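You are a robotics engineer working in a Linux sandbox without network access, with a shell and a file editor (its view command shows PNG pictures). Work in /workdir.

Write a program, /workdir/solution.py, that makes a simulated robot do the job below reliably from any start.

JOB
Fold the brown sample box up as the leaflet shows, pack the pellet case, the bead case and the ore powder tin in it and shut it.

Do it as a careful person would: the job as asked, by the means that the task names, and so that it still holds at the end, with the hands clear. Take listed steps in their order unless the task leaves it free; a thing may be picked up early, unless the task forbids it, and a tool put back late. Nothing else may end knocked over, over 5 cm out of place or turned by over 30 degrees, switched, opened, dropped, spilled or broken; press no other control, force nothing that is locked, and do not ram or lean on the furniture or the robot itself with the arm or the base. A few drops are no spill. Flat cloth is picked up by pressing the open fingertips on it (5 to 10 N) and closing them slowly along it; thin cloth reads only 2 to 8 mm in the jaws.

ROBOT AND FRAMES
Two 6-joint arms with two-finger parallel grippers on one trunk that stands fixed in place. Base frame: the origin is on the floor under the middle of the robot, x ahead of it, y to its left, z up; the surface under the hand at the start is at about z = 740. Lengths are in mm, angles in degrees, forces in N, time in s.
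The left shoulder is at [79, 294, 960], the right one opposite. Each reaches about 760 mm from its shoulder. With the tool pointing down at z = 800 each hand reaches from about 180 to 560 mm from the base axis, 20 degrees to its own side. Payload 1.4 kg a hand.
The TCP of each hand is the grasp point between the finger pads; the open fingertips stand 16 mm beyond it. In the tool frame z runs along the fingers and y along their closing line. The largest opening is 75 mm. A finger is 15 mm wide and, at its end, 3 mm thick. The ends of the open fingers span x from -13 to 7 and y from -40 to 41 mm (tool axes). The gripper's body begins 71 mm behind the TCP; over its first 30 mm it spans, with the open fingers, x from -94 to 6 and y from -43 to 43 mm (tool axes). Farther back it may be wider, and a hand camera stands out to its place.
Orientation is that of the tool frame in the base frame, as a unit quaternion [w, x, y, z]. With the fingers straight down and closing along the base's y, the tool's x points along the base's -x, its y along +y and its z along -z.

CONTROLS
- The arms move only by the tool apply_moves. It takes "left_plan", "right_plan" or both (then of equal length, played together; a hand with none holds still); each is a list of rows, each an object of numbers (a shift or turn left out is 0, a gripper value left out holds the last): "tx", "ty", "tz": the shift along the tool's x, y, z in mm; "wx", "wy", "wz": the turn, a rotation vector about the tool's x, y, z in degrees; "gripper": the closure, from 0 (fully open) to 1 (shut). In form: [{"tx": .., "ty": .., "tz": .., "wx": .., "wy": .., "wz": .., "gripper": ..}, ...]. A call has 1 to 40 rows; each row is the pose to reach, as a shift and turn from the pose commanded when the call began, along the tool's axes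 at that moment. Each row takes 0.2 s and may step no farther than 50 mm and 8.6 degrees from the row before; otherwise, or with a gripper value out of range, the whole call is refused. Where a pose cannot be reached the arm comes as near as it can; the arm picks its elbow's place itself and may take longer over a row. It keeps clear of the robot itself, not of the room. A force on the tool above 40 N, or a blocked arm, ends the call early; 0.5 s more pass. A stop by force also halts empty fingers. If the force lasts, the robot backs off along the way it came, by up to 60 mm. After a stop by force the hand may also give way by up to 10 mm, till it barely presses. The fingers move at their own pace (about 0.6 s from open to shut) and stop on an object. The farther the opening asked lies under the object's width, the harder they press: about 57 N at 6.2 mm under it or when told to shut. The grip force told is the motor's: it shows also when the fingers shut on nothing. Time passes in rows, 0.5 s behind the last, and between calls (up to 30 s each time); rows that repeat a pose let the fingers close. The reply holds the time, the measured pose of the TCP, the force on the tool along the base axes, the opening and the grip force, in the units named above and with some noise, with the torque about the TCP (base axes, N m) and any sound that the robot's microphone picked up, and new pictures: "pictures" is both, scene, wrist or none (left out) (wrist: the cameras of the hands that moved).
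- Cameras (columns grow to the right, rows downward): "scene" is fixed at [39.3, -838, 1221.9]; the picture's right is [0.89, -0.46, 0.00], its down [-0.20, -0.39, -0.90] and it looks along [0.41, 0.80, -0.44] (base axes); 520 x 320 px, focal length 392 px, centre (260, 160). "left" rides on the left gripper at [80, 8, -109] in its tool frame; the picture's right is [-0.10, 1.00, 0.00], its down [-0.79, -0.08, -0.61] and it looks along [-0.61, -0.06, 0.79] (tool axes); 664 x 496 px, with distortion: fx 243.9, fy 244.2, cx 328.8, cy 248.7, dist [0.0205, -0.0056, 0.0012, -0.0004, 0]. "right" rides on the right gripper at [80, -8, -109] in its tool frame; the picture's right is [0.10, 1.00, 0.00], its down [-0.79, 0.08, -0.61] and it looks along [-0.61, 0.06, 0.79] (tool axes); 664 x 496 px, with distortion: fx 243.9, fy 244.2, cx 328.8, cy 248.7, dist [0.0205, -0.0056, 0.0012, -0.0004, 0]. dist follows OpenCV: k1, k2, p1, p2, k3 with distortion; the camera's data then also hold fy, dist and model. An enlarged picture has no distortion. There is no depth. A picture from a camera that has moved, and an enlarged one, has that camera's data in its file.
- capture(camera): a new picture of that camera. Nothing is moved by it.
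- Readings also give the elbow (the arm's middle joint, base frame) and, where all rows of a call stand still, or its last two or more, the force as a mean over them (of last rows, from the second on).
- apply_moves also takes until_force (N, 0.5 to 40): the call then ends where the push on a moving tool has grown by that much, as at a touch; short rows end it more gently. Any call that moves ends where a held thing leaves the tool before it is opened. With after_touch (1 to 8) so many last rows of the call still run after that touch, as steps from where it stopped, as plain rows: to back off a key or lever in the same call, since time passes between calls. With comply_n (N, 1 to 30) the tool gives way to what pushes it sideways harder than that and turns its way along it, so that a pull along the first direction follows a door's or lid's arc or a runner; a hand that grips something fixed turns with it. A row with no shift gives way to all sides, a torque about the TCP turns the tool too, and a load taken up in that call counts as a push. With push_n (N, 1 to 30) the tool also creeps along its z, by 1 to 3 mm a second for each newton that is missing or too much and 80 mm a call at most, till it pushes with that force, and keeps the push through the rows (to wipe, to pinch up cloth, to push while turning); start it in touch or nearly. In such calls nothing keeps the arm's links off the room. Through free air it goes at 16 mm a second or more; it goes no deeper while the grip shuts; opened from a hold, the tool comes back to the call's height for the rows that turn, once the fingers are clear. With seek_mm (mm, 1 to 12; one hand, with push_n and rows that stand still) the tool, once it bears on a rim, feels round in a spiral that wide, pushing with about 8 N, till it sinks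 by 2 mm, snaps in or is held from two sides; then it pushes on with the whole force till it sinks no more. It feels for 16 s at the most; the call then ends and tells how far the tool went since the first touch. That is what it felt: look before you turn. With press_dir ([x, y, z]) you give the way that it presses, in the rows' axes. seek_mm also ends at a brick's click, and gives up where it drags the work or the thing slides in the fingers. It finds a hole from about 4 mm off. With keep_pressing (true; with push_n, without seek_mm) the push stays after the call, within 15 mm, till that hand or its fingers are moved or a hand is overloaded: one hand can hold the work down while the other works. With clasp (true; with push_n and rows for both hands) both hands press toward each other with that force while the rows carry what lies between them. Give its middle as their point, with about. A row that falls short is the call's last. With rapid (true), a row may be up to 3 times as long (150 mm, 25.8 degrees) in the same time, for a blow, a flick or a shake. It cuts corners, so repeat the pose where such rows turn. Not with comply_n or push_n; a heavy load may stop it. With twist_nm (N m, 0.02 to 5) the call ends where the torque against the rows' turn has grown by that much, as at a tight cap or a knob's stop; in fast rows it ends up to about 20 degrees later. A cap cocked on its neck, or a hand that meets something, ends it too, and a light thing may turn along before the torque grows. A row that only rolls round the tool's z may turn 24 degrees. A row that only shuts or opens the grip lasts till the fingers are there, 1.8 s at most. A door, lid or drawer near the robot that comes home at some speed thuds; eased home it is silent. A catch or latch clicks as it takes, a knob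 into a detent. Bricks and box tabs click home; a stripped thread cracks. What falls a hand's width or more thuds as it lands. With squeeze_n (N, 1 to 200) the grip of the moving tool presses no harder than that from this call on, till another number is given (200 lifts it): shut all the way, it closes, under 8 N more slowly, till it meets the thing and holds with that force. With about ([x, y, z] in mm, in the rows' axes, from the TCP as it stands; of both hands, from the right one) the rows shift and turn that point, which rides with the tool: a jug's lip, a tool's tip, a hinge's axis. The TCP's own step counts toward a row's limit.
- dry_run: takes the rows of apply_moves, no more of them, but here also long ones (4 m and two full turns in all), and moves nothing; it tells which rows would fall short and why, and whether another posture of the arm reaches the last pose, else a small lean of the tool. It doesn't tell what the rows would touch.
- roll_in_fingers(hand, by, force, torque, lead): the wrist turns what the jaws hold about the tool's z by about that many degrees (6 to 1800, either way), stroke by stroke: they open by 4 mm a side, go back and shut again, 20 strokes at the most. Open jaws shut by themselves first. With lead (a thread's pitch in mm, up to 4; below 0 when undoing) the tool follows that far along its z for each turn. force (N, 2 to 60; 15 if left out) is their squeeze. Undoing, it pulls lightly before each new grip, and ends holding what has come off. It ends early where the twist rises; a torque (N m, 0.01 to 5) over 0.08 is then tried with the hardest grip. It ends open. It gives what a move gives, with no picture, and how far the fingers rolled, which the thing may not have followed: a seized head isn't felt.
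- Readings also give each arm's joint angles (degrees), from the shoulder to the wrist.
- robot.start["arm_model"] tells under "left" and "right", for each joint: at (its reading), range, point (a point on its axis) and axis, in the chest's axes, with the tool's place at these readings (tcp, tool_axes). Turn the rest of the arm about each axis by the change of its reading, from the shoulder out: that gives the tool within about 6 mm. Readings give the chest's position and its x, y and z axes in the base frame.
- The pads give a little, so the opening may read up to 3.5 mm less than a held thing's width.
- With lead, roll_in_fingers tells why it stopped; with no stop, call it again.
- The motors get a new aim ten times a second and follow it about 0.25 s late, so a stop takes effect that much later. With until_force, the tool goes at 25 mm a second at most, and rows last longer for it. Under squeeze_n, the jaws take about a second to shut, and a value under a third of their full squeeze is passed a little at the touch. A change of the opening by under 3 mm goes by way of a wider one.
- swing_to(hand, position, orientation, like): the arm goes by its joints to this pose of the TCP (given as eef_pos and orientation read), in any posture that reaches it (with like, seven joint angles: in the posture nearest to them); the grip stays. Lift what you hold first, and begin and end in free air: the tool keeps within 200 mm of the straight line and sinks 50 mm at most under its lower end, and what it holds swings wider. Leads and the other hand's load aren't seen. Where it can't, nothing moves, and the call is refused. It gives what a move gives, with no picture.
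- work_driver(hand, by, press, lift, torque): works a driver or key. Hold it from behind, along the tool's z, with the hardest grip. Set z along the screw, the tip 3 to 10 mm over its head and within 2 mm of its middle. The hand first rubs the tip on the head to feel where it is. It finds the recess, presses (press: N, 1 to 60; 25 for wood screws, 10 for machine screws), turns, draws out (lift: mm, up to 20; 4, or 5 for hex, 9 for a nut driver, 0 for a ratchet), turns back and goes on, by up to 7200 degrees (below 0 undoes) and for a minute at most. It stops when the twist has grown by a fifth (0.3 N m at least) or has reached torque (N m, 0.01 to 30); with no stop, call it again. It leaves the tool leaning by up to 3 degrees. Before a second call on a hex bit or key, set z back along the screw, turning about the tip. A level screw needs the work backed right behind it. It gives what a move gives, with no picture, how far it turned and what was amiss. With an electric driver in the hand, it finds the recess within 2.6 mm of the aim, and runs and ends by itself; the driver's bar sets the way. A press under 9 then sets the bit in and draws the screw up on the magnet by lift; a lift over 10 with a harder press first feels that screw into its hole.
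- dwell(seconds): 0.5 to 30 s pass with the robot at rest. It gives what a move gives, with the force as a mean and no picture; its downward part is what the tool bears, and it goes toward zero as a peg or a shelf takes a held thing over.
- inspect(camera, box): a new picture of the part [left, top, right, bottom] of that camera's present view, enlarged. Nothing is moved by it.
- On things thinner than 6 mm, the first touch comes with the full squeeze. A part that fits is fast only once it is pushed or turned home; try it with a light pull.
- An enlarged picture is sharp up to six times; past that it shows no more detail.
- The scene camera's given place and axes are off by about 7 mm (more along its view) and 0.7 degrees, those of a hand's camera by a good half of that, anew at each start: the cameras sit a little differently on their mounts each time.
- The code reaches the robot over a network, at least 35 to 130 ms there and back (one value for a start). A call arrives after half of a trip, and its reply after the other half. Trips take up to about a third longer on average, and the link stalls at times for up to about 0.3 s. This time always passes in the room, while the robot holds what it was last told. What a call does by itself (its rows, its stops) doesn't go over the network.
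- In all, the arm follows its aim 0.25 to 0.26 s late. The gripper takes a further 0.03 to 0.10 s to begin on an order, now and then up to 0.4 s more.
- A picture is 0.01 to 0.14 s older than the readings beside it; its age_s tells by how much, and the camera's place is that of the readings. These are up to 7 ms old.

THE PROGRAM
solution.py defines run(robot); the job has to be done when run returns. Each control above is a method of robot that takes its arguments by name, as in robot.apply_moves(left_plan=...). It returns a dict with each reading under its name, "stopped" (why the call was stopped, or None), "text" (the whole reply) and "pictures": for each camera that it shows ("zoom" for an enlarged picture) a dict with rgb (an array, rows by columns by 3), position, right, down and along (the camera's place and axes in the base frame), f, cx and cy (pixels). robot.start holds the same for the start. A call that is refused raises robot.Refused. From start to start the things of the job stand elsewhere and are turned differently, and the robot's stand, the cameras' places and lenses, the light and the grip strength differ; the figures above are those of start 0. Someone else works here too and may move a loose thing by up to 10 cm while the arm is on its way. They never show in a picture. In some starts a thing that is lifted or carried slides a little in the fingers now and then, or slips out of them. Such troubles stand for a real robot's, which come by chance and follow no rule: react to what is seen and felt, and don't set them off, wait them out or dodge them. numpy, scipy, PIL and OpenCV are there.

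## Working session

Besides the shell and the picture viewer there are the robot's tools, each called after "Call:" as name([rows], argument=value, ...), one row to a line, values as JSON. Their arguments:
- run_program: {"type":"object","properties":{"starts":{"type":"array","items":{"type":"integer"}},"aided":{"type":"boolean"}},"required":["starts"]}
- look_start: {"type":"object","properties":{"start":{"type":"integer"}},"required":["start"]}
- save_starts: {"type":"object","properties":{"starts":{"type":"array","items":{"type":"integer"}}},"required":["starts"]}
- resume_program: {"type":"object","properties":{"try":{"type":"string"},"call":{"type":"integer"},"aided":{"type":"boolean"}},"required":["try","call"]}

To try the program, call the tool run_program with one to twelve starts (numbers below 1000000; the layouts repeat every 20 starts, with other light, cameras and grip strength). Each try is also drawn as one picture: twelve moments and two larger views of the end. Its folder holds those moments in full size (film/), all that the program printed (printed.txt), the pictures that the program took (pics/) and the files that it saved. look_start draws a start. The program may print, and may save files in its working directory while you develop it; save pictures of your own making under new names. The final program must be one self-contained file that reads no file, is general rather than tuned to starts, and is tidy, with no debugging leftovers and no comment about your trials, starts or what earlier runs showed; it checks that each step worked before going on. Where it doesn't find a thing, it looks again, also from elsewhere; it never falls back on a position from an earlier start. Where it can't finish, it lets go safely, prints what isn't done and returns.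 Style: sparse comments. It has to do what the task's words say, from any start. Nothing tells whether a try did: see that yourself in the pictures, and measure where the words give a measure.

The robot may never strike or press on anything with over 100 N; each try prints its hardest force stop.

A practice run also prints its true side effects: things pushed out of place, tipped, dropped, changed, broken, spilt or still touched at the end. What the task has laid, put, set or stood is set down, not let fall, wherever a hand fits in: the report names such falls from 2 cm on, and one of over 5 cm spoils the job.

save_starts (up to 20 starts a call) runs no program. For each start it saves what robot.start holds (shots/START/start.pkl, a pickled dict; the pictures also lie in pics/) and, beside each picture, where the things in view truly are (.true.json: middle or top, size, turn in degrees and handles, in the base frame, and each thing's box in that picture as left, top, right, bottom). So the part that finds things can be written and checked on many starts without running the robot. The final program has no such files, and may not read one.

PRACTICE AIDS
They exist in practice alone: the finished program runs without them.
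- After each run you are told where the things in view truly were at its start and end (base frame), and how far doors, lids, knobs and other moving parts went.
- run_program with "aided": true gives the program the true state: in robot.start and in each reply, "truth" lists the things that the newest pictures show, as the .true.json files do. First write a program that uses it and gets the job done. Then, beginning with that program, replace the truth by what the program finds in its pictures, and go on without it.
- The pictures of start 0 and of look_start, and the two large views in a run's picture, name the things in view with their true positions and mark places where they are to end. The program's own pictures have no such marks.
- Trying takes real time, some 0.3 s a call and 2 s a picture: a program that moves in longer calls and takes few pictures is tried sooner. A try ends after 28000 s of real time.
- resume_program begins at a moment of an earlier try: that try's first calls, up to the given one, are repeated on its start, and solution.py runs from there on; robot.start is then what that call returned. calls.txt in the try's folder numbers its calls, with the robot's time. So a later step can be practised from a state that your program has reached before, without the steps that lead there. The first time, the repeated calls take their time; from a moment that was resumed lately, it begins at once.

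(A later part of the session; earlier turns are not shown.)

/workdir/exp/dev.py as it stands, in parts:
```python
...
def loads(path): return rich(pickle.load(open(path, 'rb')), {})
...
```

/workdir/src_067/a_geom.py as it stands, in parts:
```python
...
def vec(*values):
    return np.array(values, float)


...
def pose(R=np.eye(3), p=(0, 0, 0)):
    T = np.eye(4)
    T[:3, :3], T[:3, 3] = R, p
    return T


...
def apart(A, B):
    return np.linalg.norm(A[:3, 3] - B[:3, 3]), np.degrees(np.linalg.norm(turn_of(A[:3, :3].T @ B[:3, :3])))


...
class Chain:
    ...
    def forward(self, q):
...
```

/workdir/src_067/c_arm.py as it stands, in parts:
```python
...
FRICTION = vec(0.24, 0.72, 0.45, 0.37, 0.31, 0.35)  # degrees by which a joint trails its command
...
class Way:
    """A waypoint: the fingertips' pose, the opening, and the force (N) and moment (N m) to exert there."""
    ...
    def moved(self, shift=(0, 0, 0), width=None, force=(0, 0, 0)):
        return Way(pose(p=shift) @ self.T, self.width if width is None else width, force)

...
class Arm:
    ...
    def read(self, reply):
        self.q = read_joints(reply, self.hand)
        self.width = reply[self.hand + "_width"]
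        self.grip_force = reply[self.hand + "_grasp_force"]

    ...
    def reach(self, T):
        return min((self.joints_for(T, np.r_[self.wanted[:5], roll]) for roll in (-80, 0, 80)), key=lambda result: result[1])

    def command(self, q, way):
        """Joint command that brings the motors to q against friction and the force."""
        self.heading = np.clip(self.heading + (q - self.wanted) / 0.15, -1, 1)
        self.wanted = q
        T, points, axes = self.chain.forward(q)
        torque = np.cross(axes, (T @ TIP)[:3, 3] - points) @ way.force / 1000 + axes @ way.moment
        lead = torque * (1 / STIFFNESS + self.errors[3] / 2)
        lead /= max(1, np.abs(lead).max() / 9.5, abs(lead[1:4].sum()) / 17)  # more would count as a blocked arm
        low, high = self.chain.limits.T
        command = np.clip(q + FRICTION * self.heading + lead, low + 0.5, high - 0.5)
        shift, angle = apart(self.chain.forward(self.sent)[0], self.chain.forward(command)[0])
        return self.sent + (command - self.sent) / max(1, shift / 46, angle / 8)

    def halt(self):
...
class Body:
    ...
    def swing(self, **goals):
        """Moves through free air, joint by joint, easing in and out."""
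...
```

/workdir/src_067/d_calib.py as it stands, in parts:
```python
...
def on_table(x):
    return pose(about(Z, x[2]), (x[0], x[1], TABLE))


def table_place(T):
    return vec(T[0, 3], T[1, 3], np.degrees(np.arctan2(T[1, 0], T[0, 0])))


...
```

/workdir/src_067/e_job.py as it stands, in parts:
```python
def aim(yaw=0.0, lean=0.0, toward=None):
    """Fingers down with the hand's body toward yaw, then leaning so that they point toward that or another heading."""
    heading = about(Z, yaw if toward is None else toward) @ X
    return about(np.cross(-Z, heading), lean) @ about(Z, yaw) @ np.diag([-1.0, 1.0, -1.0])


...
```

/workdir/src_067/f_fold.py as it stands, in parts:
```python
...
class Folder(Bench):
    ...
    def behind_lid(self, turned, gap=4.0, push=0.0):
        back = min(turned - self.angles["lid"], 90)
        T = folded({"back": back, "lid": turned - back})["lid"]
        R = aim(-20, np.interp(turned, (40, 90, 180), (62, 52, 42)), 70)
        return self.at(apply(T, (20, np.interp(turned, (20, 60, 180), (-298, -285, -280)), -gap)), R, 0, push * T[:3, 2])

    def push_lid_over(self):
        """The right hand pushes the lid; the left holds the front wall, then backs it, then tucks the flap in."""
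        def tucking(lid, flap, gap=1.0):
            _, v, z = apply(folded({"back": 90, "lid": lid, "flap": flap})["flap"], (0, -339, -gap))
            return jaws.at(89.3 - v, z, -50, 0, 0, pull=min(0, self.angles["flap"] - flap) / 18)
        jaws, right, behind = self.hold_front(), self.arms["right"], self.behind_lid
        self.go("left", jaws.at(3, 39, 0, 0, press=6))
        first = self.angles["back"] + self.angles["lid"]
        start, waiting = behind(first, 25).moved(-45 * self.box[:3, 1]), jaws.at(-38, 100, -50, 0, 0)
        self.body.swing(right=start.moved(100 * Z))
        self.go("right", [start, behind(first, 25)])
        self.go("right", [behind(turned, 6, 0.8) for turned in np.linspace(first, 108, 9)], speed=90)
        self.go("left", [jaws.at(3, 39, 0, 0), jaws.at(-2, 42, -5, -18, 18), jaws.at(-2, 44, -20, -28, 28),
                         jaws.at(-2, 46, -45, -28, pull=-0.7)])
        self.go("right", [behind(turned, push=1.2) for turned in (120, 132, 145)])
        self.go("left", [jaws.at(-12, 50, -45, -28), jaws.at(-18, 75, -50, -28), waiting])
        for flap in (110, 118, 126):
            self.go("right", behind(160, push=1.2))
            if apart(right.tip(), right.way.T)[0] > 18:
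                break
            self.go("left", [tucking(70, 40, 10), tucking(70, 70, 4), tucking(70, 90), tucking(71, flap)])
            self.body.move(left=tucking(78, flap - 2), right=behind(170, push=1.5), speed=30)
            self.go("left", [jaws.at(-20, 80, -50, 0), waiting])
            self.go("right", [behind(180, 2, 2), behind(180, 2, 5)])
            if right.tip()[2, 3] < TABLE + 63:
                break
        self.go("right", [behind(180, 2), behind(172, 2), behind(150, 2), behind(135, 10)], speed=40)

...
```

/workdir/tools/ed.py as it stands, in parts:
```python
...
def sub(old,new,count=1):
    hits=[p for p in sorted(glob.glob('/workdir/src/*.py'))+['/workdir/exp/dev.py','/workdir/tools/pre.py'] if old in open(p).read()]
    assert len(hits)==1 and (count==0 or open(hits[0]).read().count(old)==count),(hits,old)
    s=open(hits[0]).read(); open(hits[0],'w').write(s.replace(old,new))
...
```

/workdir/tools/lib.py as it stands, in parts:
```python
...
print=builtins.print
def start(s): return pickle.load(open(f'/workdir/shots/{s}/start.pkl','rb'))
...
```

```bash
cd /workdir && awk '/== fold_front #240/,/== fold_front #308/' runs/067_start43/all.txt | cut -c1-200; ls runs/067_start43/pics | tail -30
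```

```text
== fold_front #240 t447 09:01:54 
#241 t455 travel:1009 l [-11.1  59.8 147.7] e [-1.1 -0.2 -2.3] r0 F [0. 0. 1.] w 0.0 g 45 ft [-3.  2. -2.]
#243 t456 fold_front:1327 l [393.9 -89.    0.4] e [ 14.9 -17.   -2.6]  s0.97 d1.2 top=48(54) inner=44(34) FS=74(74) FBE=87(69)
#244 t458 hold_side:1210 r [ 98.1 -34.9  71. ] e [-0.4 -4.9 -4. ] r2 F [0. 1. 1.] w 52.0 g 0 ft [-4. -0. -0.]
#245 t460 hold_side:1211 r [ 97.2 -31.3  22.6] e [-1.3 -1.3 -1.4] r1 F [-0.  1.  0.] w 52.0 g 0 ft [0. 0. 2.]
#246 t461 hold_side:1212 r [ 86.6 -30.3  22.5] e [ 2.1 -0.3 -1.5] r0 F [-0.  1. -1.] w 1.9 g 59 ft [ 4. -0.  0.]
#247 t462 hold_side:1214 r [ 87.  -31.1  21.3] e [ 2.5 -1.1 -2.7] r1 F [ -0.   0. -12.] w 1.9 g 59 ft [ 3. -1. 11.]
#248 t463 fold_front:1337 l [-10.3  58.3 148.1] e [-0.3 -1.7 -1.9] r0 F [0. 0. 0.] w 0.0 g 45 ft [-0.  0. -1.]
#250 t464 fold_front:1338 l [397.6 -88.9   0.4] e [ 14.6 -17.9  -2.6]  s0.96 d1.2 front=50(50) top=43(54) inner=45(34) FFE=79(88) FBE=87(69)
#251 t470 roll_over:1303 l [-77.4 117.2 110.7] e [-0.2 -1.4  2.6] r1 F [-0.  1.  1.] w 74.1 g 0 ft [ 0. -1.  1.]
#252 t474 roll_over:1304 l [-73.5  44.1  46.2] e [2.3 5.1 2.4] r1 F [-1. -1. -4.] w 74.2 g 1 ft [-1.  2.  4.]
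#253 t480 roll_over:1306 l [-68.4 105.6  18.9] e [-40.4  31.9  -7.3] r11 F [ 5.  1. -4.] w 38.4 g 2 ft [-10.   2.   4.]
#254 t481 roll_over:1309 l [-66.9 105.9  17.7] e [-45.8  26.   -1.5] r12 F [  6.  -0. -14.] w 31.2 g 4 ft [-7.  1. 11.]
#255 t483 roll_over:1310 l [-60.9  98.5  18.1] e [-41.4  17.3   2. ] r10 F [ 7. -0. -9.] w 14.8 g 59 ft [-9.  3.  9.]
#256 t485 roll_over:1311 l [-62.3  99.8  16.8] e [-42.8  18.6   0.7] r10 F [  5.   1. -22.] w 15.4 g 10 ft [-7.  2. 20.]
#257 t488 roll_over:1312 l [-56.1  92.2  12.8] e [-36.6  11.   -3.3] r9 F [ 6.  0. -6.] w 30.1 g 1 ft [-8.  2.  3.]
#258 t489 roll_over:1309 l [-55.6  95.5  12.1] e [-34.5  15.6  -7.1] r9 F [  4.  -0. -10.] w 30.1 g 1 ft [-4.  0. 10.]
#259 t492 roll_over:1310 l [-57.6  97.9  12.5] e [-38.2  16.7  -3.6] r11 F [ 6. -0. -4.] w 16.6 g 59 ft [-8.  4.  6.]
#260 t494 roll_over:1311 l [-57.7  99.1  13. ] e [-38.3  17.9  -3. ] r11 F [  4.   1. -19.] w 17.2 g 9 ft [-6.  1. 20.]
#261 t496 roll_over:1312 l [-53.3  92.8  12.8] e [-33.9  11.6  -3.2] r9 F [ 5.  0. -5.] w 30.1 g 1 ft [-6.  1.  4.]
#262 t498 roll_over:1309 l [-52.8  95.   11.8] e [-31.7  15.1  -7.4] r9 F [  3.  -0. -11.] w 30.1 g 2 ft [-3.  1. 11.]
#263 t500 roll_over:1310 l [-55.   96.7  11.9] e [-35.6  15.5  -4.2] r10 F [ 6. -0. -4.] w 16.6 g 59 ft [-8.  5.  4.]
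#264 t502 roll_over:1311 l [-55.6  98.1  12.7] e [-36.1  16.9  -3.4] r10 F [  4.   1. -19.] w 17.2 g 9 ft [-7.  1. 19.]
#265 t505 roll_over:1312 l [-50.7  91.7  12.4] e [-31.3  10.5  -3.7] r8 F [ 5.  0. -5.] w 29.8 g 1 ft [-6.  1.  3.]
#266 t506 roll_over:1316 l [-47.1  87.   12.2] e [-27.6   5.8  -3.9] r7 F [ 5.  1. -4.] w 44.1 g 1 ft [-6.  1.  3.]
#267 t508 rise:945 l [-33.3  84.4  93.4] e [-13.8   3.2  -6.6] r6 F [ 2. -0.  1.] w 43.9 g 0 ft [-0. -1. -2.]
#268 t510 release_side:1225 r [ 91.9 -30.9  25.8] e [-2.9 -0.9 -3.2] r1 F [-1. -1.  3.] w 51.6 g 0 ft [-4. -0.  0.]
#269 t511 rise:945 r [ 92.1 -31.   75.6] e [-2.6 -1.  -4.4] r0 F [-1. -2.  4.] w 51.6 g 0 ft [-3. -0. -0.]
#270 t519 fold_front:1341 l [-12.7  60.9 150.1] e [-2.7  0.9  0.1] r1 F [ 0.  0. -1.] w 0.0 g 10 ft [-4.  3.  0.]
#272 t520 fold_front:1343 l [407.  -89.9  -1.1] e [ 15.  -16.9  -2.1]  s0.96 d1.1 front=51(51) top=49(43) inner=45(25) FS=66(74) FBE=87(69) NS=60(60)
PRINT While locking the front wall: the inner wall has not locked over the ears.
#273 t522 loosen:1076 l [-24.2  61.6 150.2] e [-0.8  0.6 -0.4] r0 F [-0.  0. -0.] w 25.1 g 0 ft [-3.  2. -1.]
#273 t522 loosen:1076 r [ 84.4 -27.6  75.7] e [ 0.1  0.1 -1.2] r0 F [-0. -1.  1.] w 74.5 g 0 ft [ 4.  1. -0.]
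#274 t523 rise:945 r [ 84.4 -28.3 127.5] e [ 0.  -0.6 -2.5] r1 F [ 0. -1.  1.] w 74.5 g 0 ft [-0.  1. -3.]
== fold_front #274 t523 09:03:36 
#275 t525 travel:1009 l [-12.7  58.4 150.6] e [-2.7 -1.6  0.6] r0 F [ 0. -0. -2.] w 0.0 g 0 ft [-6.  5. -1.]
#277 t526 fold_front:1327 l [406.7 -90.3  -0.9] e [ 14.7 -17.3  -1.9]  s0.95 d1.2 top=49(43) inner=45(25) FS=72(74) FBE=87(69)
#278 t528 hold_side:1210 r [ 99.1 -29.7  73.5] e [-1.5  0.3 -1.5] r1 F [0. 0. 1.] w 51.6 g 0 ft [-4. -0.  1.]
#279 t529 hold_side:1211 r [ 99.3 -30.9  23.2] e [-1.3 -0.9 -0.8] r1 F [ 0.  0. -0.] w 51.6 g 0 ft [0. 1. 2.]
#280 t530 hold_side:1212 r [ 85.1 -30.3  22.6] e [ 0.6 -0.3 -1.4] r1 F [ 0.  1. -1.] w 1.9 g 59 ft [ 3.  0. -0.]
#281 t532 hold_side:1214 r [ 85.  -31.7  20.8] e [ 0.5 -1.7 -3.2] r1 F [ -0.   0. -12.] w 1.9 g 59 ft [ 3. -0. 12.]
#282 t533 fold_front:1337 l [-10.3  58.8 151.4] e [-0.3 -1.2  1.4] r0 F [-0.  0. -2.] w 0.0 g 0 ft [-1.  0.  0.]
#284 t534 fold_front:1338 l [408.7 -90.5  -1.1] e [ 14.7 -17.5  -2.1]  s0.93 d1.2 front=51(49) top=32(43) inner=45(25) FFE=79(87) FBE=87(69)
#285 t539 roll_over:1303 l [-76.1 123.3 115.2] e [ 1.  -1.2  1.5] r1 F [-1.  1.  3.] w 74.1 g 0 ft [ 2. -2. -1.]
#286 t542 roll_over:1304 l [-77.3  46.   48.7] e [-1.5  5.3 -3.6] r1 F [-1. -1. -2.] w 74.1 g 0 ft [-3.  5.  4.]
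#287 t549 roll_over:1306 l [-47.8 111.8  15.7] e [-19.9  38.2 -10.5] r12 F [ 1. -1. -2.] w 44.2 g 2 ft [-1.  0.  2.]
#288 t551 roll_over:1309 l [-49.2 109.4  15.5] e [-28.1  29.5  -3.6] r11 F [  3.  -2. -12.] w 41.5 g 7 ft [-5.  4.  9.]
#289 t553 roll_over:1310 l [-41.2  93.7  32.9] e [-21.8  12.5  16.8] r7 F [  5.  -0. -13.] w 17.4 g 47 ft [-6.  6. 14.]
#290 t555 roll_over:1311 l [-41.9 105.4  27.5] e [-22.4  24.2  11.4] r10 F [  3.  -0. -24.] w 24.6 g 13 ft [-5.  6. 23.]
#291 t557 roll_over:1312 l [-34.7 104.2  25.2] e [-15.2  23.    9.1] r10 F [ 3. -2. -8.] w 28.2 g 7 ft [-5.  5.  7.]
#292 t559 roll_over:1309 l [-33.4 106.9  22.8] e [-12.2  27.    3.6] r10 F [  1.  -3. -12.] w 31.3 g 5 ft [-1.  6. 10.]
#293 t561 roll_over:1310 l [-29.1  86.4  34.6] e [-9.6  5.2 18.6] r5 F [ 4. -0. -9.] w 11.7 g 57 ft [-5.  7. 13.]
#294 t563 roll_over:1311 l [-29.3  87.1  35.9] e [-9.8  5.9 19.8] r6 F [  3.   0. -24.] w 13.5 g 10 ft [-2.  3. 26.]
#295 t567 roll_over:1312 l [-21.5  92.6  30.2] e [-2.1 11.4 14.2] r8 F [ 2. -1. -9.] w 30.4 g 4 ft [-3.  4.  6.]
#296 t568 roll_over:1309 l [-23.9 104.2  26.2] e [-2.7 24.3  7.1] r10 F [ -0.  -3. -12.] w 30.6 g 5 ft [ 3.  5. 12.]
#297 t571 roll_over:1310 l [-21.5  84.2  36.5] e [-2.   3.  20.5] r4 F [  3.  -0. -10.] w 6.8 g 51 ft [-1.  5. 12.]
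#298 t573 roll_over:1311 l [-21.8  85.2  37.1] e [-2.4  4.  21. ] r5 F [  3.   0. -24.] w 6.6 g 51 ft [-2.  6. 26.]
#299 t575 roll_over:1312 l [-19.7  86.9  32.5] e [-0.2  5.7 16.4] r8 F [ 2. -1. -8.] w 30.3 g 2 ft [-2.  2.  7.]
#300 t576 roll_over:1316 l [-18.7  85.9  31.4] e [ 0.8  4.7 15.3] r8 F [ 2. -1. -7.] w 44.5 g 2 ft [-2.  3.  7.]
#301 t578 rise:945 l [-19.   84.5  98.2] e [ 0.5  3.3 -1.8] r8 F [-1. -1.  3.] w 44.2 g 0 ft [-3.  2. -2.]
#302 t580 release_side:1225 r [ 96.  -29.3  26.3] e [-0.6  0.3 -2.7] r0 F [-0. -0.  1.] w 51.3 g 0 ft [-4.  0.  1.]
#303 t581 rise:945 r [ 95.6 -29.6  76.7] e [-1.1 -0.  -3.3] r0 F [-0. -1.  2.] w 51.3 g 0 ft [ 1. -0. -2.]
#304 t589 fold_front:1341 l [-12.2  60.2 150.1] e [-2.2  0.2  0.1] r0 F [0. 0. 0.] w 0.0 g 0 ft [ 2. -2.  0.]
#306 t590 fold_front:1343 l [ 415.7 -100.6    0.4] e [ 14.7 -18.6  -2.6]  s0.96 d1.1 front=52(52) top=50(41) inner=45(4) FS=67(73) FBE=87(69) NS=60(60)
PRINT While locking the front wall: the inner wall has not locked over the ears.
#307 t592 loosen:1076 l [-19.4  71.8 148.5] e [-1.7  1.1 -0.9] r0 F [-0.  0.  1.] w 25.1 g 0 ft [ 2. -2.  0.]
#307 t592 loosen:1076 r [ 89.3 -23.1  77.4] e [ 0.3 -0.5 -0.6] r0 F [-0. -0.  0.] w 75.0 g 0 ft [ 0. -0.  0.]
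#308 t593 rise:945 r [ 88.7 -20.6 127.7] e [-0.3  1.9 -2.3] r0 F [-0. -2.  2.] w 75.0 g 0 ft [ 3.  0. -1.]
== fold_front #308 t593 09:05:32 
312_left.json
312_left.png
317_left.json
317_left.png
325_left.json
325_left.png
348_left.json
348_left.png
354_left.json
354_left.png
362_right.json
362_right.png
369_left.json
369_left.png
393_left.json
393_left.png
398_left.json
398_left.png
405_left.json
405_left.png
413_left.json
413_left.png
422_right.json
422_right.png
430_left.json
430_left.png
453_left.json
453_left.png
454_scene.json
454_scene.png
```

```bash
cd /workdir && grep -h "out of reach" runs/0[5-6]*/out.txt | cut -c1-260 | sed 's/^ *#[0-9]* //' | sort | uniq | head -20; for d in runs/06[6-7]_start*; do echo "$(basename $d)" $(grep -E "push_lid_over.* right" $d/joints.txt | sed -n 1,3p | cut -d' ' -f16-21 | awk '{printf "[%.0f %.0f %.0f %.0f %.0f %.0f] ", $1,$2,$3,$4,$5,$6}'); done; cat tools/lib.py; python3 - <<'E'
import pickle
s=pickle.load(open('/workdir/shots/0/start.pkl','rb'))
print(s['arm_model']['right']['range'], s['arm_model']['left']['range'])
E
```

```text
draw_near:1377 >>  ["left hand out of reach, approached as far as the arm can: row 6 (row 6: the arm would meet the robot's body; short by 10.0 mm and 0.0 degrees)"]
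roll_over:1258 >>  ["left hand out of reach, approached as far as the arm can: row 3 (row 3: the arm would meet the robot's body; short by 8.0 mm and 0.0 degrees)"]
roll_over:1300 >>  ["left hand out of reach, approached as far as the arm can: row 11 (row 11: the arm would meet the robot's body; short by 10.0 mm and 2.0 degrees)"]
roll_over:1300 >>  ["left hand out of reach, approached as far as the arm can: row 12 (row 12: the arm would meet the robot's body; short by 9.0 mm and 4.0 degrees)"]
roll_over:1300 >>  ["left hand out of reach, approached as far as the arm can: row 13 (row 13: the arm would meet the robot's body; short by 7.0 mm and 2.0 degrees)"]
roll_over:1300 >>  ["left hand out of reach, approached as far as the arm can: row 14 (row 14: the arm would meet the robot's body; short by 10.0 mm and 4.0 degrees)"]
roll_over:1300 >>  ["left hand out of reach, approached as far as the arm can: row 14 (row 14: the arm would meet the robot's body; short by 16.0 mm and 3.0 degrees)"]
roll_over:1300 >>  ["left hand out of reach, approached as far as the arm can: row 7 (row 7: the arm would meet the robot's body; short by 9.0 mm and 3.0 degrees)"]
roll_over:1309 >>  ['left hand out of reach, approached as far as the arm can: row 1 (row 1: joint 6 at its end (1 is at the shoulder); short by 31.0 mm and 6.0 degrees)']
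slide:1034 >>  ["left hand out of reach, approached as far as the arm can: row 15 (row 15: the arm would meet the robot's body; short by 5.0 mm and 1.0 degrees)"]
slide:1034 >>  ["left hand out of reach, approached as far as the arm can: row 15 (row 15: the arm would meet the robot's body; short by 9.0 mm and 1.0 degrees)"]
slide:1034 >>  ["left hand out of reach, approached as far as the arm can: row 16 (row 16: the arm would meet the robot's body; short by 18.0 mm and 2.0 degrees)"]
slide:1336 >>  ['left hand out of reach, approached as far as the arm can: row 5 (row 5: joint 4 at its end (1 is at the shoulder); short by 2.0 mm and 3.0 degrees)']
travel:1007 >> stopped in row 7 (left hand): the arm was blocked (forearm on something outside); the commanded pose is now the measured ["left hand out of reach, approached as far as the arm can: row 7 (row 7: the arm can't take that pose from this pos
066_start21
066_start22 [-43 44 74 87 36 -34] [-38 51 88 67 34 -33] [0 11 117 27 46 31]
066_start24 [-41 53 64 87 33 -29] [-36 63 72 73 31 -30] [0 18 108 33 43 31]
066_start27 [-41 52 65 87 36 -35] [-36 58 79 66 34 -33] [2 13 113 25 46 30]
066_start28 [-40 52 65 87 36 -36] [-36 60 77 68 34 -34] [1 16 110 28 46 28]
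066_start29 [-42 51 67 87 33 -26] [-37 64 70 78 32 -30] [-1 19 107 37 43 31]
066_start31 [-40 54 62 87 33 -34] [-36 60 75 67 32 -32] [1 17 108 28 44 30]
066_start32 [-41 52 64 87 34 -30] [-36 60 76 69 32 -30] [1 16 110 29 44 32]
066_start33 [-43 51 69 87 35 -30] [-38 60 79 71 33 -31] [0 13 114 30 44 34]
066_start37
066_start38 [-42 51 67 87 34 -35] [-37 60 76 72 32 -35] [0 16 111 31 44 27]
066_start40 [-41 50 68 87 36 -31] [-36 59 78 70 34 -31] [2 16 111 31 46 31]
067_start41 [-43 49 69 87 34 -35] [-38 60 77 74 32 -38] [-0 13 114 32 42 26]
067_start43
067_start44 [-40 52 64 87 33 -29] [-35 62 72 74 31 -30] [1 18 108 33 43 30]
067_start45 [-42 52 66 87 33 -29] [-37 63 71 77 31 -32] [-1 18 108 36 43 28]
067_start46 [-42 51 67 87 35 -35] [-37 59 78 70 34 -35] [1 14 113 29 44 28]
067_start47 [-42 49 70 83 36 -34] [-37 57 81 65 34 -33] [1 12 114 25 46 31]
067_start50 [-41 51 67 87 36 -31] [-36 59 78 69 34 -30] [1 15 112 29 46 32]
067_start54 [-42 52 66 86 35 -30] [-37 59 79 67 33 -28] [1 15 111 28 45 35]
067_start55 [-40 53 62 84 35 -28] [-35 63 69 73 33 -31] [1 17 108 30 43 30]
067_start56 [-45 49 73 87 34 -38] [-40 58 84 69 32 -38] [-0 11 117 29 43 28]
067_start57
067_start59 [-43 50 67 87 33 -27] [-38 62 72 78 31 -31] [-2 17 109 36 42 30]
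import glob
for f in sorted(glob.glob('/workdir/src/*.py'))+['/workdir/exp/dev.py']: exec(compile(open(f).read(),f,'exec'))
print=builtins.print
def start(s): return pickle.load(open(f'/workdir/shots/{s}/start.pkl','rb'))
def things(s):
    th={}
    for c in ['scene','right','left']:
        for t in json.load(open(f'/workdir/shots/{s}/pics/000_{c}.true.json'))['things']: th[t['name'].replace('brown sample ','')]=t
    return th
log=print
def gap_arms(a,b):
    return (np.linalg.norm(a[0][:,None]-b[0][None],axis=2)-a[1][:,None]-b[1][None]).min()
def gap_platform(a):
    return (outside_block(a[0],vec(-200,-440,790),vec(160,440,850))-a[1]).min()
def gap_leaflet(a,L):
    b=a[0]-L
    return (np.minimum(155-b[:,0],np.maximum(b@vec(-cos(25),0,sin(25)),np.abs(b[:,1])-210))-a[1]-18*(a[1]==42)).min()
[[-148.0, 173.0], [-88.0, 118.0], [0.0, 0.0], [2.0, 175.0], [-88.0, 88.0], [2.0, 178.0], [-118.0, 118.0]] [[-148.0, 173.0], [-88.0, 118.0], [0.0, 0.0], [2.0, 175.0], [-88.0, 88.0], [2.0, 178.0], [-118.0, 118.0]]
```

```bash
cd /workdir && cat src/e_job.py
```

```text
def aim(yaw=0.0, lean=0.0, toward=None):
    """Fingers down with the hand's body toward yaw, then leaning so that they point toward that or another heading."""
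    heading = about(Z, yaw if toward is None else toward) @ X
    return about(np.cross(-Z, heading), lean) @ about(Z, yaw) @ np.diag([-1.0, 1.0, -1.0])


def over_table(x, y, height, yaw=0.0, lean=0.0, width=OPEN):
    return Way(pose(aim(yaw, lean), (x, y, TABLE + height)), width)


PARKED = {"left": over_table(340, 190, 170, -30), "right": over_table(350, -420, 225)}
# Where the hands go for a first look round: x, y, height, yaw and lean, left and right.
LOOKOUTS = [((340, 70, 200, -15, 0), (330, -220, 200, 10, 0)), ((390, 80, 140, -80, 12), (380, -330, 150, 80, 0)),
            ((425, 140, 180, -25, 18), (370, -200, 130, -60, 0)), ((330, 30, 100, -45, 10), (390, -290, 180, 0, 20))]


class Bench:
    """What the robot knows of the table and the things on it."""

    def __init__(self, robot):
        self.body = Body(robot)
        self.arms = self.body.arms
        self.calibration = Calibration(self.arms)
        self.angles = dict.fromkeys(HINGES, 0.0)
        self.box = self.table = self.leaflet = None
        self.cases = {}
        self.locked = self.carrying = False
        self.attempt = 0

    @property
    def detour(self):
        """A shift of the lookouts, so that each attempt at a step sees things from elsewhere."""
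        return vec(0, 18 * sin(120 * self.attempt), 6 * self.attempt)

    def at(self, point, R, width=None, force=(0, 0, 0)):
        """A waypoint given in the box frame."""
        return Way(self.box @ pose(R, point), width, self.box[:3, :3] @ force)

    def go(self, hand, ways, **options):
        self.body.move(**{hand: ways}, **options)

    def rise(self, *hands, height=80):
        ways = {hand: self.arms[hand].way for hand in hands}
        paths = {hand: [way.moved(), way.moved((TABLE + height - way.T[2, 3]) * Z)]
                 for hand, way in ways.items() if way.T[2, 3] < TABLE + height - 3}
        if paths:
            self.body.move(speed=110, **paths)

    def tour(self, stations, shift=(0, 0, 0)):
        views = []
        for left, right in stations:
            self.body.swing(left=left.moved(shift), right=right.moved(shift))
            views += [self.body.look(hand) for hand in HANDS]
        return views

    def calibrate(self, views):
        """Calibrates the arms on the flat blank, and finds it."""
        blank = self.calibration.take(views)
        if blank is None:
            raise Trouble("the pictures do not agree on where the blank lies")
        self.box = blank

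    def look_round(self):
        first, *others = [[over_table(*lookout) for lookout in pair] for pair in LOOKOUTS]
        views = self.tour([first], self.detour)
        toward_blank = np.clip(search_blank(views)[:3, 3] - (400, -110, 0), (0, -90, 0), (70, 0, 0))
        views += self.tour(others, self.detour + toward_blank)
        self.calibrate(views)
        bare, flat = table_cells(views, self.box)
        self.leaflet = find_leaflet(views, flat)
        if self.leaflet is None:
            raise Trouble("the leaflet was not found")
        self.table = hull(bare)
        for name in CASES:
            self.locate(name, views)

    def look_closely(self):
        at = self.at
        self.rise(*HANDS)
        self.calibrate(self.tour([(at((-20, 130, 80), aim(-110), OPEN), at((0, -220, 90), aim(85), OPEN)),
                                  (at((10, 150, 90), aim(10, 15)), at((-20, -230, 70), aim(-10))),
                                  (at((0, 190, 70), aim(0, 35, -70)), at((50, -90, 80), aim(90, 15, 20))),
                                  (at((-10, 160, 100), aim(-50)), at((-60, -90, 80), aim(90, 15, 160))),
                                  (at((20, 60, 70), aim(-85, 35)), at((0, -130, 80), aim(80, 35)))], self.detour))

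    def locate(self, name, views):
        """Finds a case in these pictures, or else in new ones from other places."""
        def sighted(view):
            score, place = find_case(name, view)
            expected = score > 0 and name in self.cases and np.linalg.norm((place - self.cases[name])[:2]) < 15
            return score + 0.25 * expected, place
        score, place = max(map(sighted, views), key=lambda result: result[0])
        for lookout in ((380, 120, 170, -10), (440, 170, 190, -90), (450, 190, 170, 0, 15), (330, -20, 170, -50), (400, 90, 190, 50)):
            if score > 0.62:
                break
            self.travel(over_table(*lookout, width=0))
            score, place = sighted(self.body.look("left"))
        if score <= 0.62:
            raise Trouble(f"the {name} was not found")
        self.cases[name] = place

    def short_of_leaflet(self, way):
        return way.moved(min(0, self.leaflet[0] - 110 + (way.T[2, 3] - TABLE) / 3 - way.T[0, 3]) * X)

    def travel(self, way):
        """Takes the left hand to a waypoint above the things, keeping in front of the leaflet on the way."""
        self.rise("left", height=90)
        now = self.arms["left"].way
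        if apart(now.T, self.short_of_leaflet(now).T)[0] > 5:
            self.go("left", self.short_of_leaflet(now), speed=120)
        self.body.swing(left=self.short_of_leaflet(way))
        if apart(way.T, self.short_of_leaflet(way).T)[0] > 5:
            self.go("left", way, speed=120)

    def vantage(self, hand, other=False):
        if hand == "left":
            return self.at((-10, 80, 150), aim(-75, 12), 0) if other else self.at((-10, 60, 150), aim(-30, 12), 0)
        return self.at((10, -200, 200), aim(10), 0) if other else self.at((-10, -160, 180), aim(85), 0)

    def observe(self, hand, *hinges):
        """Measures the box's place and those hinges; if that fails, all that may have moved, and from elsewhere."""
        loose = [name for name in (borne_by("back") if self.locked else HINGES) if self.angles[name] or name in hinges]
        for attempt in range(4):
            if attempt:
                self.rise(hand, height=110)
                self.body.swing(**{hand: self.short_of_leaflet(self.vantage(hand, attempt == 3).moved(self.detour))})
            sighting = Sighting(self.body.look(hand))
            for unknown in (hinges, loose):
                box, angles, share, doubt = sighting.measure(self.box, self.angles, unknown)
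                if share > 0.78 and doubt < 4:
                    self.box, self.angles = box, angles
                    return
            if attempt:
                self.box = sighting.search(self.box, self.angles)
        raise Trouble("the box does not look as it should")

    def slide(self, goal):
        """Drags the box to the goal with the fingertips of both hands pressed on it."""
        spots = {"left": (25 if self.angles["front"] > 5 else 150, aim(-60, 20)), "right": (-215, aim(80))}
        hover, paths, ends = {}, {}, {}
        for hand, (v, R) in spots.items():
            u = np.clip(300 - apply(self.box, v * Y)[0], -10, 60)  # clear of the robot's platform
            first, ends[hand] = (Way(pose(R, apply(T, (u, v, CARD))), force=-8 * Z) for T in (self.box, goal))
            drag = 3.4 * unit(ends[hand].T[:3, 3] - first.T[:3, 3]) - 8 * Z
            hover[hand] = first.moved(85 * Z, 0)
            paths[hand] = [first.moved(), first, first.moved(force=drag), ends[hand].moved(force=drag)]
        self.rise(*HANDS)
        self.body.swing(**hover)
        for _ in range(3):
            self.body.move(**paths)
            short = {hand: (end.T - self.arms[hand].tip())[:3, 3] * (1, 1, 0) for hand, end in ends.items()}
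            paths = {hand: arm.way.moved(np.clip(short[hand], -15, 15), force=arm.way.force) for hand, arm in self.arms.items()}
            if max(map(np.linalg.norm, short.values())) < 3:
                break
        self.body.move(**ends)
        self.rise(*HANDS)
        self.box = goal
        self.body.swing(left=PARKED["left"], right=self.vantage("right"))
        self.observe("right")

    def settle(self, nearest, farthest, y, slack=0):
        """Brings the box square to the robot, with its middle at y and within that range of x; tells if it was moved."""
        nearest = min(nearest, farthest - 14)
        goal = vec((nearest + farthest) / 2, y, 0)
        for slides in range(5):
            if (np.abs(table_place(self.box) - goal) < vec(goal[0] - nearest, 14, 4) + (slack + 2 * slides) * vec(1, 1, 0.2)).all():
                return slides > 0
            self.slide(on_table(goal))
        raise Trouble("the box does not slide into place")

    def let_go(self):
        """Sets down what is carried, takes the force off, opens the fingers a little and raises the hands."""
        def set_down():
            way = self.arms["left"].way
            self.go("left", way.moved((TABLE + 5 - way.T[2, 3]) * Z), speed=40)

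        def loosen():
            self.body.move(hold=3, **{hand: Way(arm.tip(), min(OPEN, arm.width + 25)) for hand, arm in self.arms.items()})
        for action in [set_down] * self.carrying + [loosen, lambda: self.rise(*HANDS, height=130)]:
            for _ in range(3):
                with suppress(Trouble):
                    action()
                    break
        self.carrying = False
```

```bash
cd /workdir && cat tools/ed.py && cat > /tmp/t1.py <<'E'
exec(open('/workdir/tools/lib.py').read())
import os
for run_,n in (('067_start57',419),('067_start59',404),('067_start41',396)):
    job=loads(f'/workdir/runs/{run_}/state_{n}.pkl'); arm=job.arms['right']
    print(run_, table_place(job.box), arm.errors[0])
    for x in (360,395,427):
      for y in (-120,-96,-70):
        out=[]
        for yaw in (-7,0,7):
            job.box=on_table(vec(x,y,yaw)); first=22
            st=job.behind_lid(first,25).moved(-45*job.box[:3,1])
            hv=Way(pose(job.behind_lid(180).T[:3,:3], st.T[:3,3]+100*Z),0)
            q,m=arm.reach(hv.T); q2,m2=arm.reach(st.T)
            out.append(f'hover J4 {q[3]:.0f} m{m:.0f} start J4 {q2[3]:.0f} m{m2:.0f}')
        print(x,y,' | '.join(out))
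E
python3 /tmp/t1.py
```

```text
import glob
def sub(old,new,count=1):
    hits=[p for p in sorted(glob.glob('/workdir/src/*.py'))+['/workdir/exp/dev.py','/workdir/tools/pre.py'] if old in open(p).read()]
    assert len(hits)==1 and (count==0 or open(hits[0]).read().count(old)==count),(hits,old)
    s=open(hits[0]).read(); open(hits[0],'w').write(s.replace(old,new))
def between(first,last,new):
    hits=[p for p in sorted(glob.glob('/workdir/src/*.py')) if first in open(p).read()]; assert len(hits)==1,(hits,first)
    s=open(hits[0]).read(); a=s.index(first); b=s.index(last,a+1) if last else len(s); open(hits[0],'w').write(s[:a]+new+s[b:])
067_start57 [387.4 -93.1   2.7] [-0.4 -0.3  0.3 -3.5  0.3  0.4]
360 -120 hover J4 80 m0 start J4 82 m0 | hover J4 87 m1 start J4 87 m3 | hover J4 87 m6 start J4 87 m9
360 -96 hover J4 76 m0 start J4 75 m0 | hover J4 83 m0 start J4 86 m0 | hover J4 87 m3 start J4 87 m6
360 -70 hover J4 71 m0 start J4 68 m0 | hover J4 78 m0 start J4 78 m0 | hover J4 87 m0 start J4 87 m2
395 -120 hover J4 80 m0 start J4 82 m0 | hover J4 87 m2 start J4 87 m4 | hover J4 87 m9 start J4 87 m11
395 -96 hover J4 76 m0 start J4 75 m0 | hover J4 85 m0 start J4 87 m1 | hover J4 87 m6 start J4 87 m7
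395 -70 hover J4 71 m0 start J4 67 m0 | hover J4 80 m0 start J4 80 m0 | hover J4 87 m3 start J4 87 m4
427 -120 hover J4 82 m0 start J4 83 m0 | hover J4 87 m4 start J4 87 m5 | hover J4 87 m12 start J4 87 m13
427 -96 hover J4 76 m0 start J4 75 m0 | hover J4 87 m1 start J4 87 m2 | hover J4 87 m9 start J4 87 m10
427 -70 hover J4 71 m0 start J4 67 m0 | hover J4 83 m0 start J4 83 m0 | hover J4 87 m6 start J4 87 m6
067_start59 [ 398.6 -104.6    0.1] [ 1.3 -0.2  0.5 -4.6  1.1 -0.9]
360 -120 hover J4 81 m0 start J4 82 m0 | hover J4 87 m1 start J4 87 m3 | hover J4 87 m7 start J4 87 m9
360 -96 hover J4 76 m0 start J4 76 m0 | hover J4 84 m0 start J4 86 m0 | hover J4 87 m4 start J4 87 m6
360 -70 hover J4 72 m0 start J4 69 m0 | hover J4 79 m0 start J4 79 m0 | hover J4 87 m1 start J4 87 m2
395 -120 hover J4 81 m0 start J4 82 m0 | hover J4 87 m3 start J4 87 m4 | hover J4 87 m9 start J4 87 m11
395 -96 hover J4 76 m0 start J4 75 m0 | hover J4 86 m0 start J4 87 m1 | hover J4 87 m6 start J4 87 m8
395 -70 hover J4 71 m0 start J4 68 m0 | hover J4 80 m0 start J4 81 m0 | hover J4 87 m3 start J4 87 m4
427 -120 hover J4 82 m0 start J4 83 m0 | hover J4 87 m5 start J4 87 m6 | hover J4 87 m12 start J4 87 m13
427 -96 hover J4 77 m0 start J4 75 m0 | hover J4 87 m2 start J4 87 m2 | hover J4 87 m9 start J4 87 m10
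427 -70 hover J4 72 m0 start J4 67 m0 | hover J4 84 m0 start J4 83 m0 | hover J4 87 m6 start J4 87 m6
067_start41 [376.5 -95.4   1.8] [ 1.4  0.3  0.2 -1.4  1.4  2.9]
360 -120 hover J4 77 m0 start J4 79 m0 | hover J4 85 m0 start J4 87 m2 | hover J4 87 m5 start J4 87 m8
360 -96 hover J4 73 m0 start J4 73 m0 | hover J4 81 m0 start J4 83 m0 | hover J4 87 m2 start J4 87 m5
360 -70 hover J4 69 m0 start J4 66 m0 | hover J4 75 m0 start J4 76 m0 | hover J4 85 m0 start J4 87 m1
395 -120 hover J4 78 m0 start J4 79 m0 | hover J4 87 m1 start J4 87 m3 | hover J4 87 m8 start J4 87 m10
395 -96 hover J4 73 m0 start J4 72 m0 | hover J4 83 m0 start J4 86 m0 | hover J4 87 m5 start J4 87 m7
395 -70 hover J4 68 m0 start J4 65 m0 | hover J4 77 m0 start J4 78 m0 | hover J4 87 m2 start J4 87 m3
427 -120 hover J4 79 m0 start J4 80 m0 | hover J4 87 m3 start J4 87 m5 | hover J4 87 m11 start J4 87 m14
427 -96 hover J4 74 m0 start J4 72 m0 | hover J4 87 m0 start J4 87 m1 | hover J4 87 m8 start J4 87 m9
427 -70 hover J4 69 m0 start J4 64 m0 | hover J4 80 m0 start J4 80 m0 | hover J4 87 m5 start J4 87 m6
```

```bash
cd /workdir && PYTHONPATH=tools python3 - <<'E'
from ed import *
sub('''        R = aim(-20, np.interp(turned, (40, 90, 180), (62, 52, 42)), 70)
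''','''        yaw, lean = np.interp(turned, (25, 70), (-32, -20)), np.interp(turned, (40, 90, 180), (62, 52, 42))
        R = aim(yaw, lean, yaw + 90)
''')
sub('''        self.body.swing(right=start.moved(100 * Z))
''','''        self.body.swing(right=Way(pose(aim(-30, 35, 60), start.T[:3, 3] + 100 * Z), 0))
''')
sub('''        low, high = self.chain.limits.T
        command = np.clip(q + FRICTION * self.heading + lead, low + 0.5, high - 0.5)
        shift, angle = apart(self.chain.forward(self.sent)[0], self.chain.forward(command)[0])
        return self.sent + (command - self.sent) / max(1, shift / 46, angle / 8)
''','''        low, high = self.chain.limits.T + [[0.5], [-0.5]]
        last, command = np.clip([self.sent, q + FRICTION * self.heading + lead], low, high)
        beyond = np.abs(self.sent - last).sum()  # a load may have pushed a joint past its range
        shift, angle = apart(self.chain.forward(last)[0], self.chain.forward(command)[0])
        return last if beyond > 0.3 else last + (command - last) / max(1, shift / 46, angle / 8)
''')
E
sed -i 's/hv=Way(pose(job.behind_lid(180).T\[:3,:3\]/hv=Way(pose(aim(-30,35,60)/' /tmp/t1.py; python3 /tmp/t1.py | head -10; grep -n "short = " src/c_arm.py
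```

```text
067_start57 [387.4 -93.1   2.7] [-0.4 -0.3  0.3 -3.5  0.3  0.4]
360 -120 hover J4 74 m0 start J4 64 m0 | hover J4 75 m0 start J4 73 m0 | hover J4 76 m0 start J4 86 m0
360 -96 hover J4 70 m0 start J4 57 m0 | hover J4 70 m0 start J4 66 m0 | hover J4 71 m0 start J4 78 m0
360 -70 hover J4 66 m0 start J4 49 m0 | hover J4 66 m0 start J4 58 m0 | hover J4 67 m0 start J4 69 m0
395 -120 hover J4 74 m0 start J4 61 m0 | hover J4 76 m0 start J4 73 m0 | hover J4 79 m0 start J4 87 m1
395 -96 hover J4 70 m0 start J4 53 m0 | hover J4 72 m0 start J4 65 m0 | hover J4 74 m0 start J4 80 m0
395 -70 hover J4 66 m0 start J4 45 m0 | hover J4 67 m0 start J4 56 m0 | hover J4 69 m0 start J4 70 m0
427 -120 hover J4 76 m0 start J4 58 m0 | hover J4 79 m0 start J4 73 m0 | hover J4 85 m0 start J4 87 m3
427 -96 hover J4 71 m0 start J4 50 m0 | hover J4 74 m0 start J4 64 m0 | hover J4 79 m0 start J4 84 m0
427 -70 hover J4 67 m0 start J4 41 m0 | hover J4 69 m0 start J4 55 m0 | hover J4 73 m0 start J4 73 m0
174:            short = max(map(float, re.findall(r"short by ([\d.]+) mm", reply["text"])), default=0) > 10 and "out of reach" in reply["text"]
```

```bash
cd /workdir && for f in $(grep -l "out of reach" runs/0[4-6]*/all.txt); do echo $f; grep -B1 -A2 "out of reach" $f | cut -c1-230 | head -9; done | head -70; grep -h "short by" runs/06*/all.txt | grep -v "out of reach" | head
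```

```text
runs/056_start6/all.txt
#638 t1515 ore powder tin [241.4 237.    0. ] e [-14.6   3. ] uv [-153.7  329.1]
   #639 draw_near:1377 >>  ["left hand out of reach, approached as far as the arm can: row 6 (row 6: the arm would meet the robot's body; short by 10.0 mm and 0.0 degrees)"]
#639 t1517 draw_near:1377 l [-153.9  327.6   37. ] e [0. 0. 0.] r0 F [0. 0. 0.] w 0.0 g 0 ft [0. 1. 1.]
o)
runs/064_start16/all.txt
#284 t534 roll_over:1257 l [-76.5 107.   80.7] e [ 0.7 -0.   0.5] r0 F [-1.  2.  2.] w 73.4 g 0 ft [ 3. -2. -1.]
   #285 roll_over:1258 >>  ["left hand out of reach, approached as far as the arm can: row 3 (row 3: the arm would meet the robot's body; short by 8.0 mm and 0.0 degrees)"]
#285 t535 roll_over:1258 l [-75.1  98.9  50.7] e [0. 0. 0.] r0 F [0. 0. 0.] w 73.4 g 0 ft [-3.  2.  7.]
PRINT While locking the front wall: an arm was held up.
runs/064_start34/all.txt
#480 t972 slide:1336 l [ 297.4 -166.2  -40.9] e [-2.6 -8.2  0.1] tilt16 s0.61 d6.7 back=51 lid=47(50) flap=99(94) FW=111(92) NW=95
   #481 slide:1336 >>  ['left hand out of reach, approached as far as the arm can: row 5 (row 5: joint 4 at its end (1 is at the shoulder); short by 2.0 mm and 3.0 degrees)']
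#481 t978 slide:1336 l [ 15.2  66.7 117.3] e [0. 0. 0.] r0 F [0. 0. 0.] w 6.5 g 60 ft [ 1. -0. -2.]
PRINT While shutting the lid: an arm was held up.
runs/065_start8/all.txt
#112 t212 travel:997 l [354.1  79.4 170.8] e [ 0.1 -0.2  0.8] r0 F [ 0.  0. -2.] w 74.8 g 0 ft [-1. -0.  1.]
   #113 slide:1034 >>  ["left hand out of reach, approached as far as the arm can: row 15 (row 15: the arm would meet the robot's body; short by 9.0 mm and 1.0 degrees)"]
#113 t216 slide:1034 l [106.9 100.5 117.8] e [0. 0. 0.] r0 F [0. 0. 0.] w 0.0 g 34 ft [ 1. -3. -1.]
#113 t216 slide:1034 r [  50.5 -214.5  107.5] e [0. 0. 0.] r0 F [0. 0. 0.] w 0.0 g 29 ft [-0. -1.  1.]
--
#116 t223 travel:997 l [352.8  79.  172.3] e [-1.2 -0.6  2.3] r1 F [-0.  0.  0.] w 75.1 g 0 ft [-5.  1. -2.]
   #117 slide:1034 >>  ["left hand out of reach, approached as far as the arm can: row 15 (row 15: the arm would meet the robot's body; short by 5.0 mm and 1.0 degrees)"]
#117 t226 slide:1034 l [106.2 102.9 117.1] e [0. 0. 0.] r0 F [0. 0. 0.] w 0.0 g 29 ft [ 2.  0. -0.]
#117 t226 slide:1034 r [  57.5 -216.6   85.1] e [0. 0. 0.] r0 F [0. 0. 0.] w 0.0 g 0 ft [ 1. -1.  1.]
runs/066_start21/all.txt
#209 t399 roll_over:1299 l [-75.7 172.7 117.1] e [1.5 0.  2. ] r0 F [-0. -1.  0.] w 74.5 g 0 ft [ 3. -2.  0.]
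   #210 roll_over:1300 >>  ["left hand out of reach, approached as far as the arm can: row 13 (row 13: the arm would meet the robot's body; short by 7.0 mm and 2.0 degrees)"]
#210 t402 roll_over:1300 l [-77.7  56.   61.7] e [0. 0. 0.] r0 F [0. 0. 0.] w 74.5 g 0 ft [-1.  6.  3.]
PRINT While locking the front wall: an arm was held up.
--
#250 t490 roll_over:1299 l [-76.8 114.9  87.9] e [0.4 0.9 0.1] r1 F [-1.  1.  2.] w 74.5 g 0 ft [ 1. -1. -1.]
   #251 roll_over:1300 >>  ["left hand out of reach, approached as far as the arm can: row 7 (row 7: the arm would meet the robot's body; short by 9.0 mm and 3.0 degrees)"]
#251 t492 roll_over:1300 l [-79.6  81.7  29.7] e [0. 0. 0.] r0 F [0. 0. 0.] w 74.5 g 0 ft [-2.  2.  1.]
PRINT While locking the front wall: an arm was held up.
runs/066_start37/all.txt
#417 t806 travel:1005 l [ 67.6 237.2  91.7] e [-0.5  1.3  1.7] r1 F [-1.  1.  2.] w 74.9 g 0 ft [ 1.  0. -0.]
   #418 travel:1007 >> stopped in row 7 (left hand): the arm was blocked (forearm on something outside); the commanded pose is now the measured ["left hand out of reach, approached as far as the arm can: row 7 (row 7: the arm can'
#418 t808 travel:1007 l [181.6 230.   81.1] e [0. 0. 0.] r0 F [0. 0. 0.] w 74.9 g 0 ft [10. -2.  0.]
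o)
runs/067_start43/all.txt
   #237 roll_over:1309 >> stopped in row 5 (left hand): the held thing left the tool; the commanded pose is now the measured one []
   #238 roll_over:1309 >>  ['left hand out of reach, approached as far as the arm can: row 1 (row 1: joint 6 at its end (1 is at the shoulder); short by 31.0 mm and 6.0 degrees)']
#238 t444 roll_over:1309 l [-40.9  79.   25.8] e [0. 0. 0.] r0 F [0. 0. 0.] w 30.3 g 3 ft [1. 1. 0.]
PRINT While locking the front wall: an arm was held up.
```

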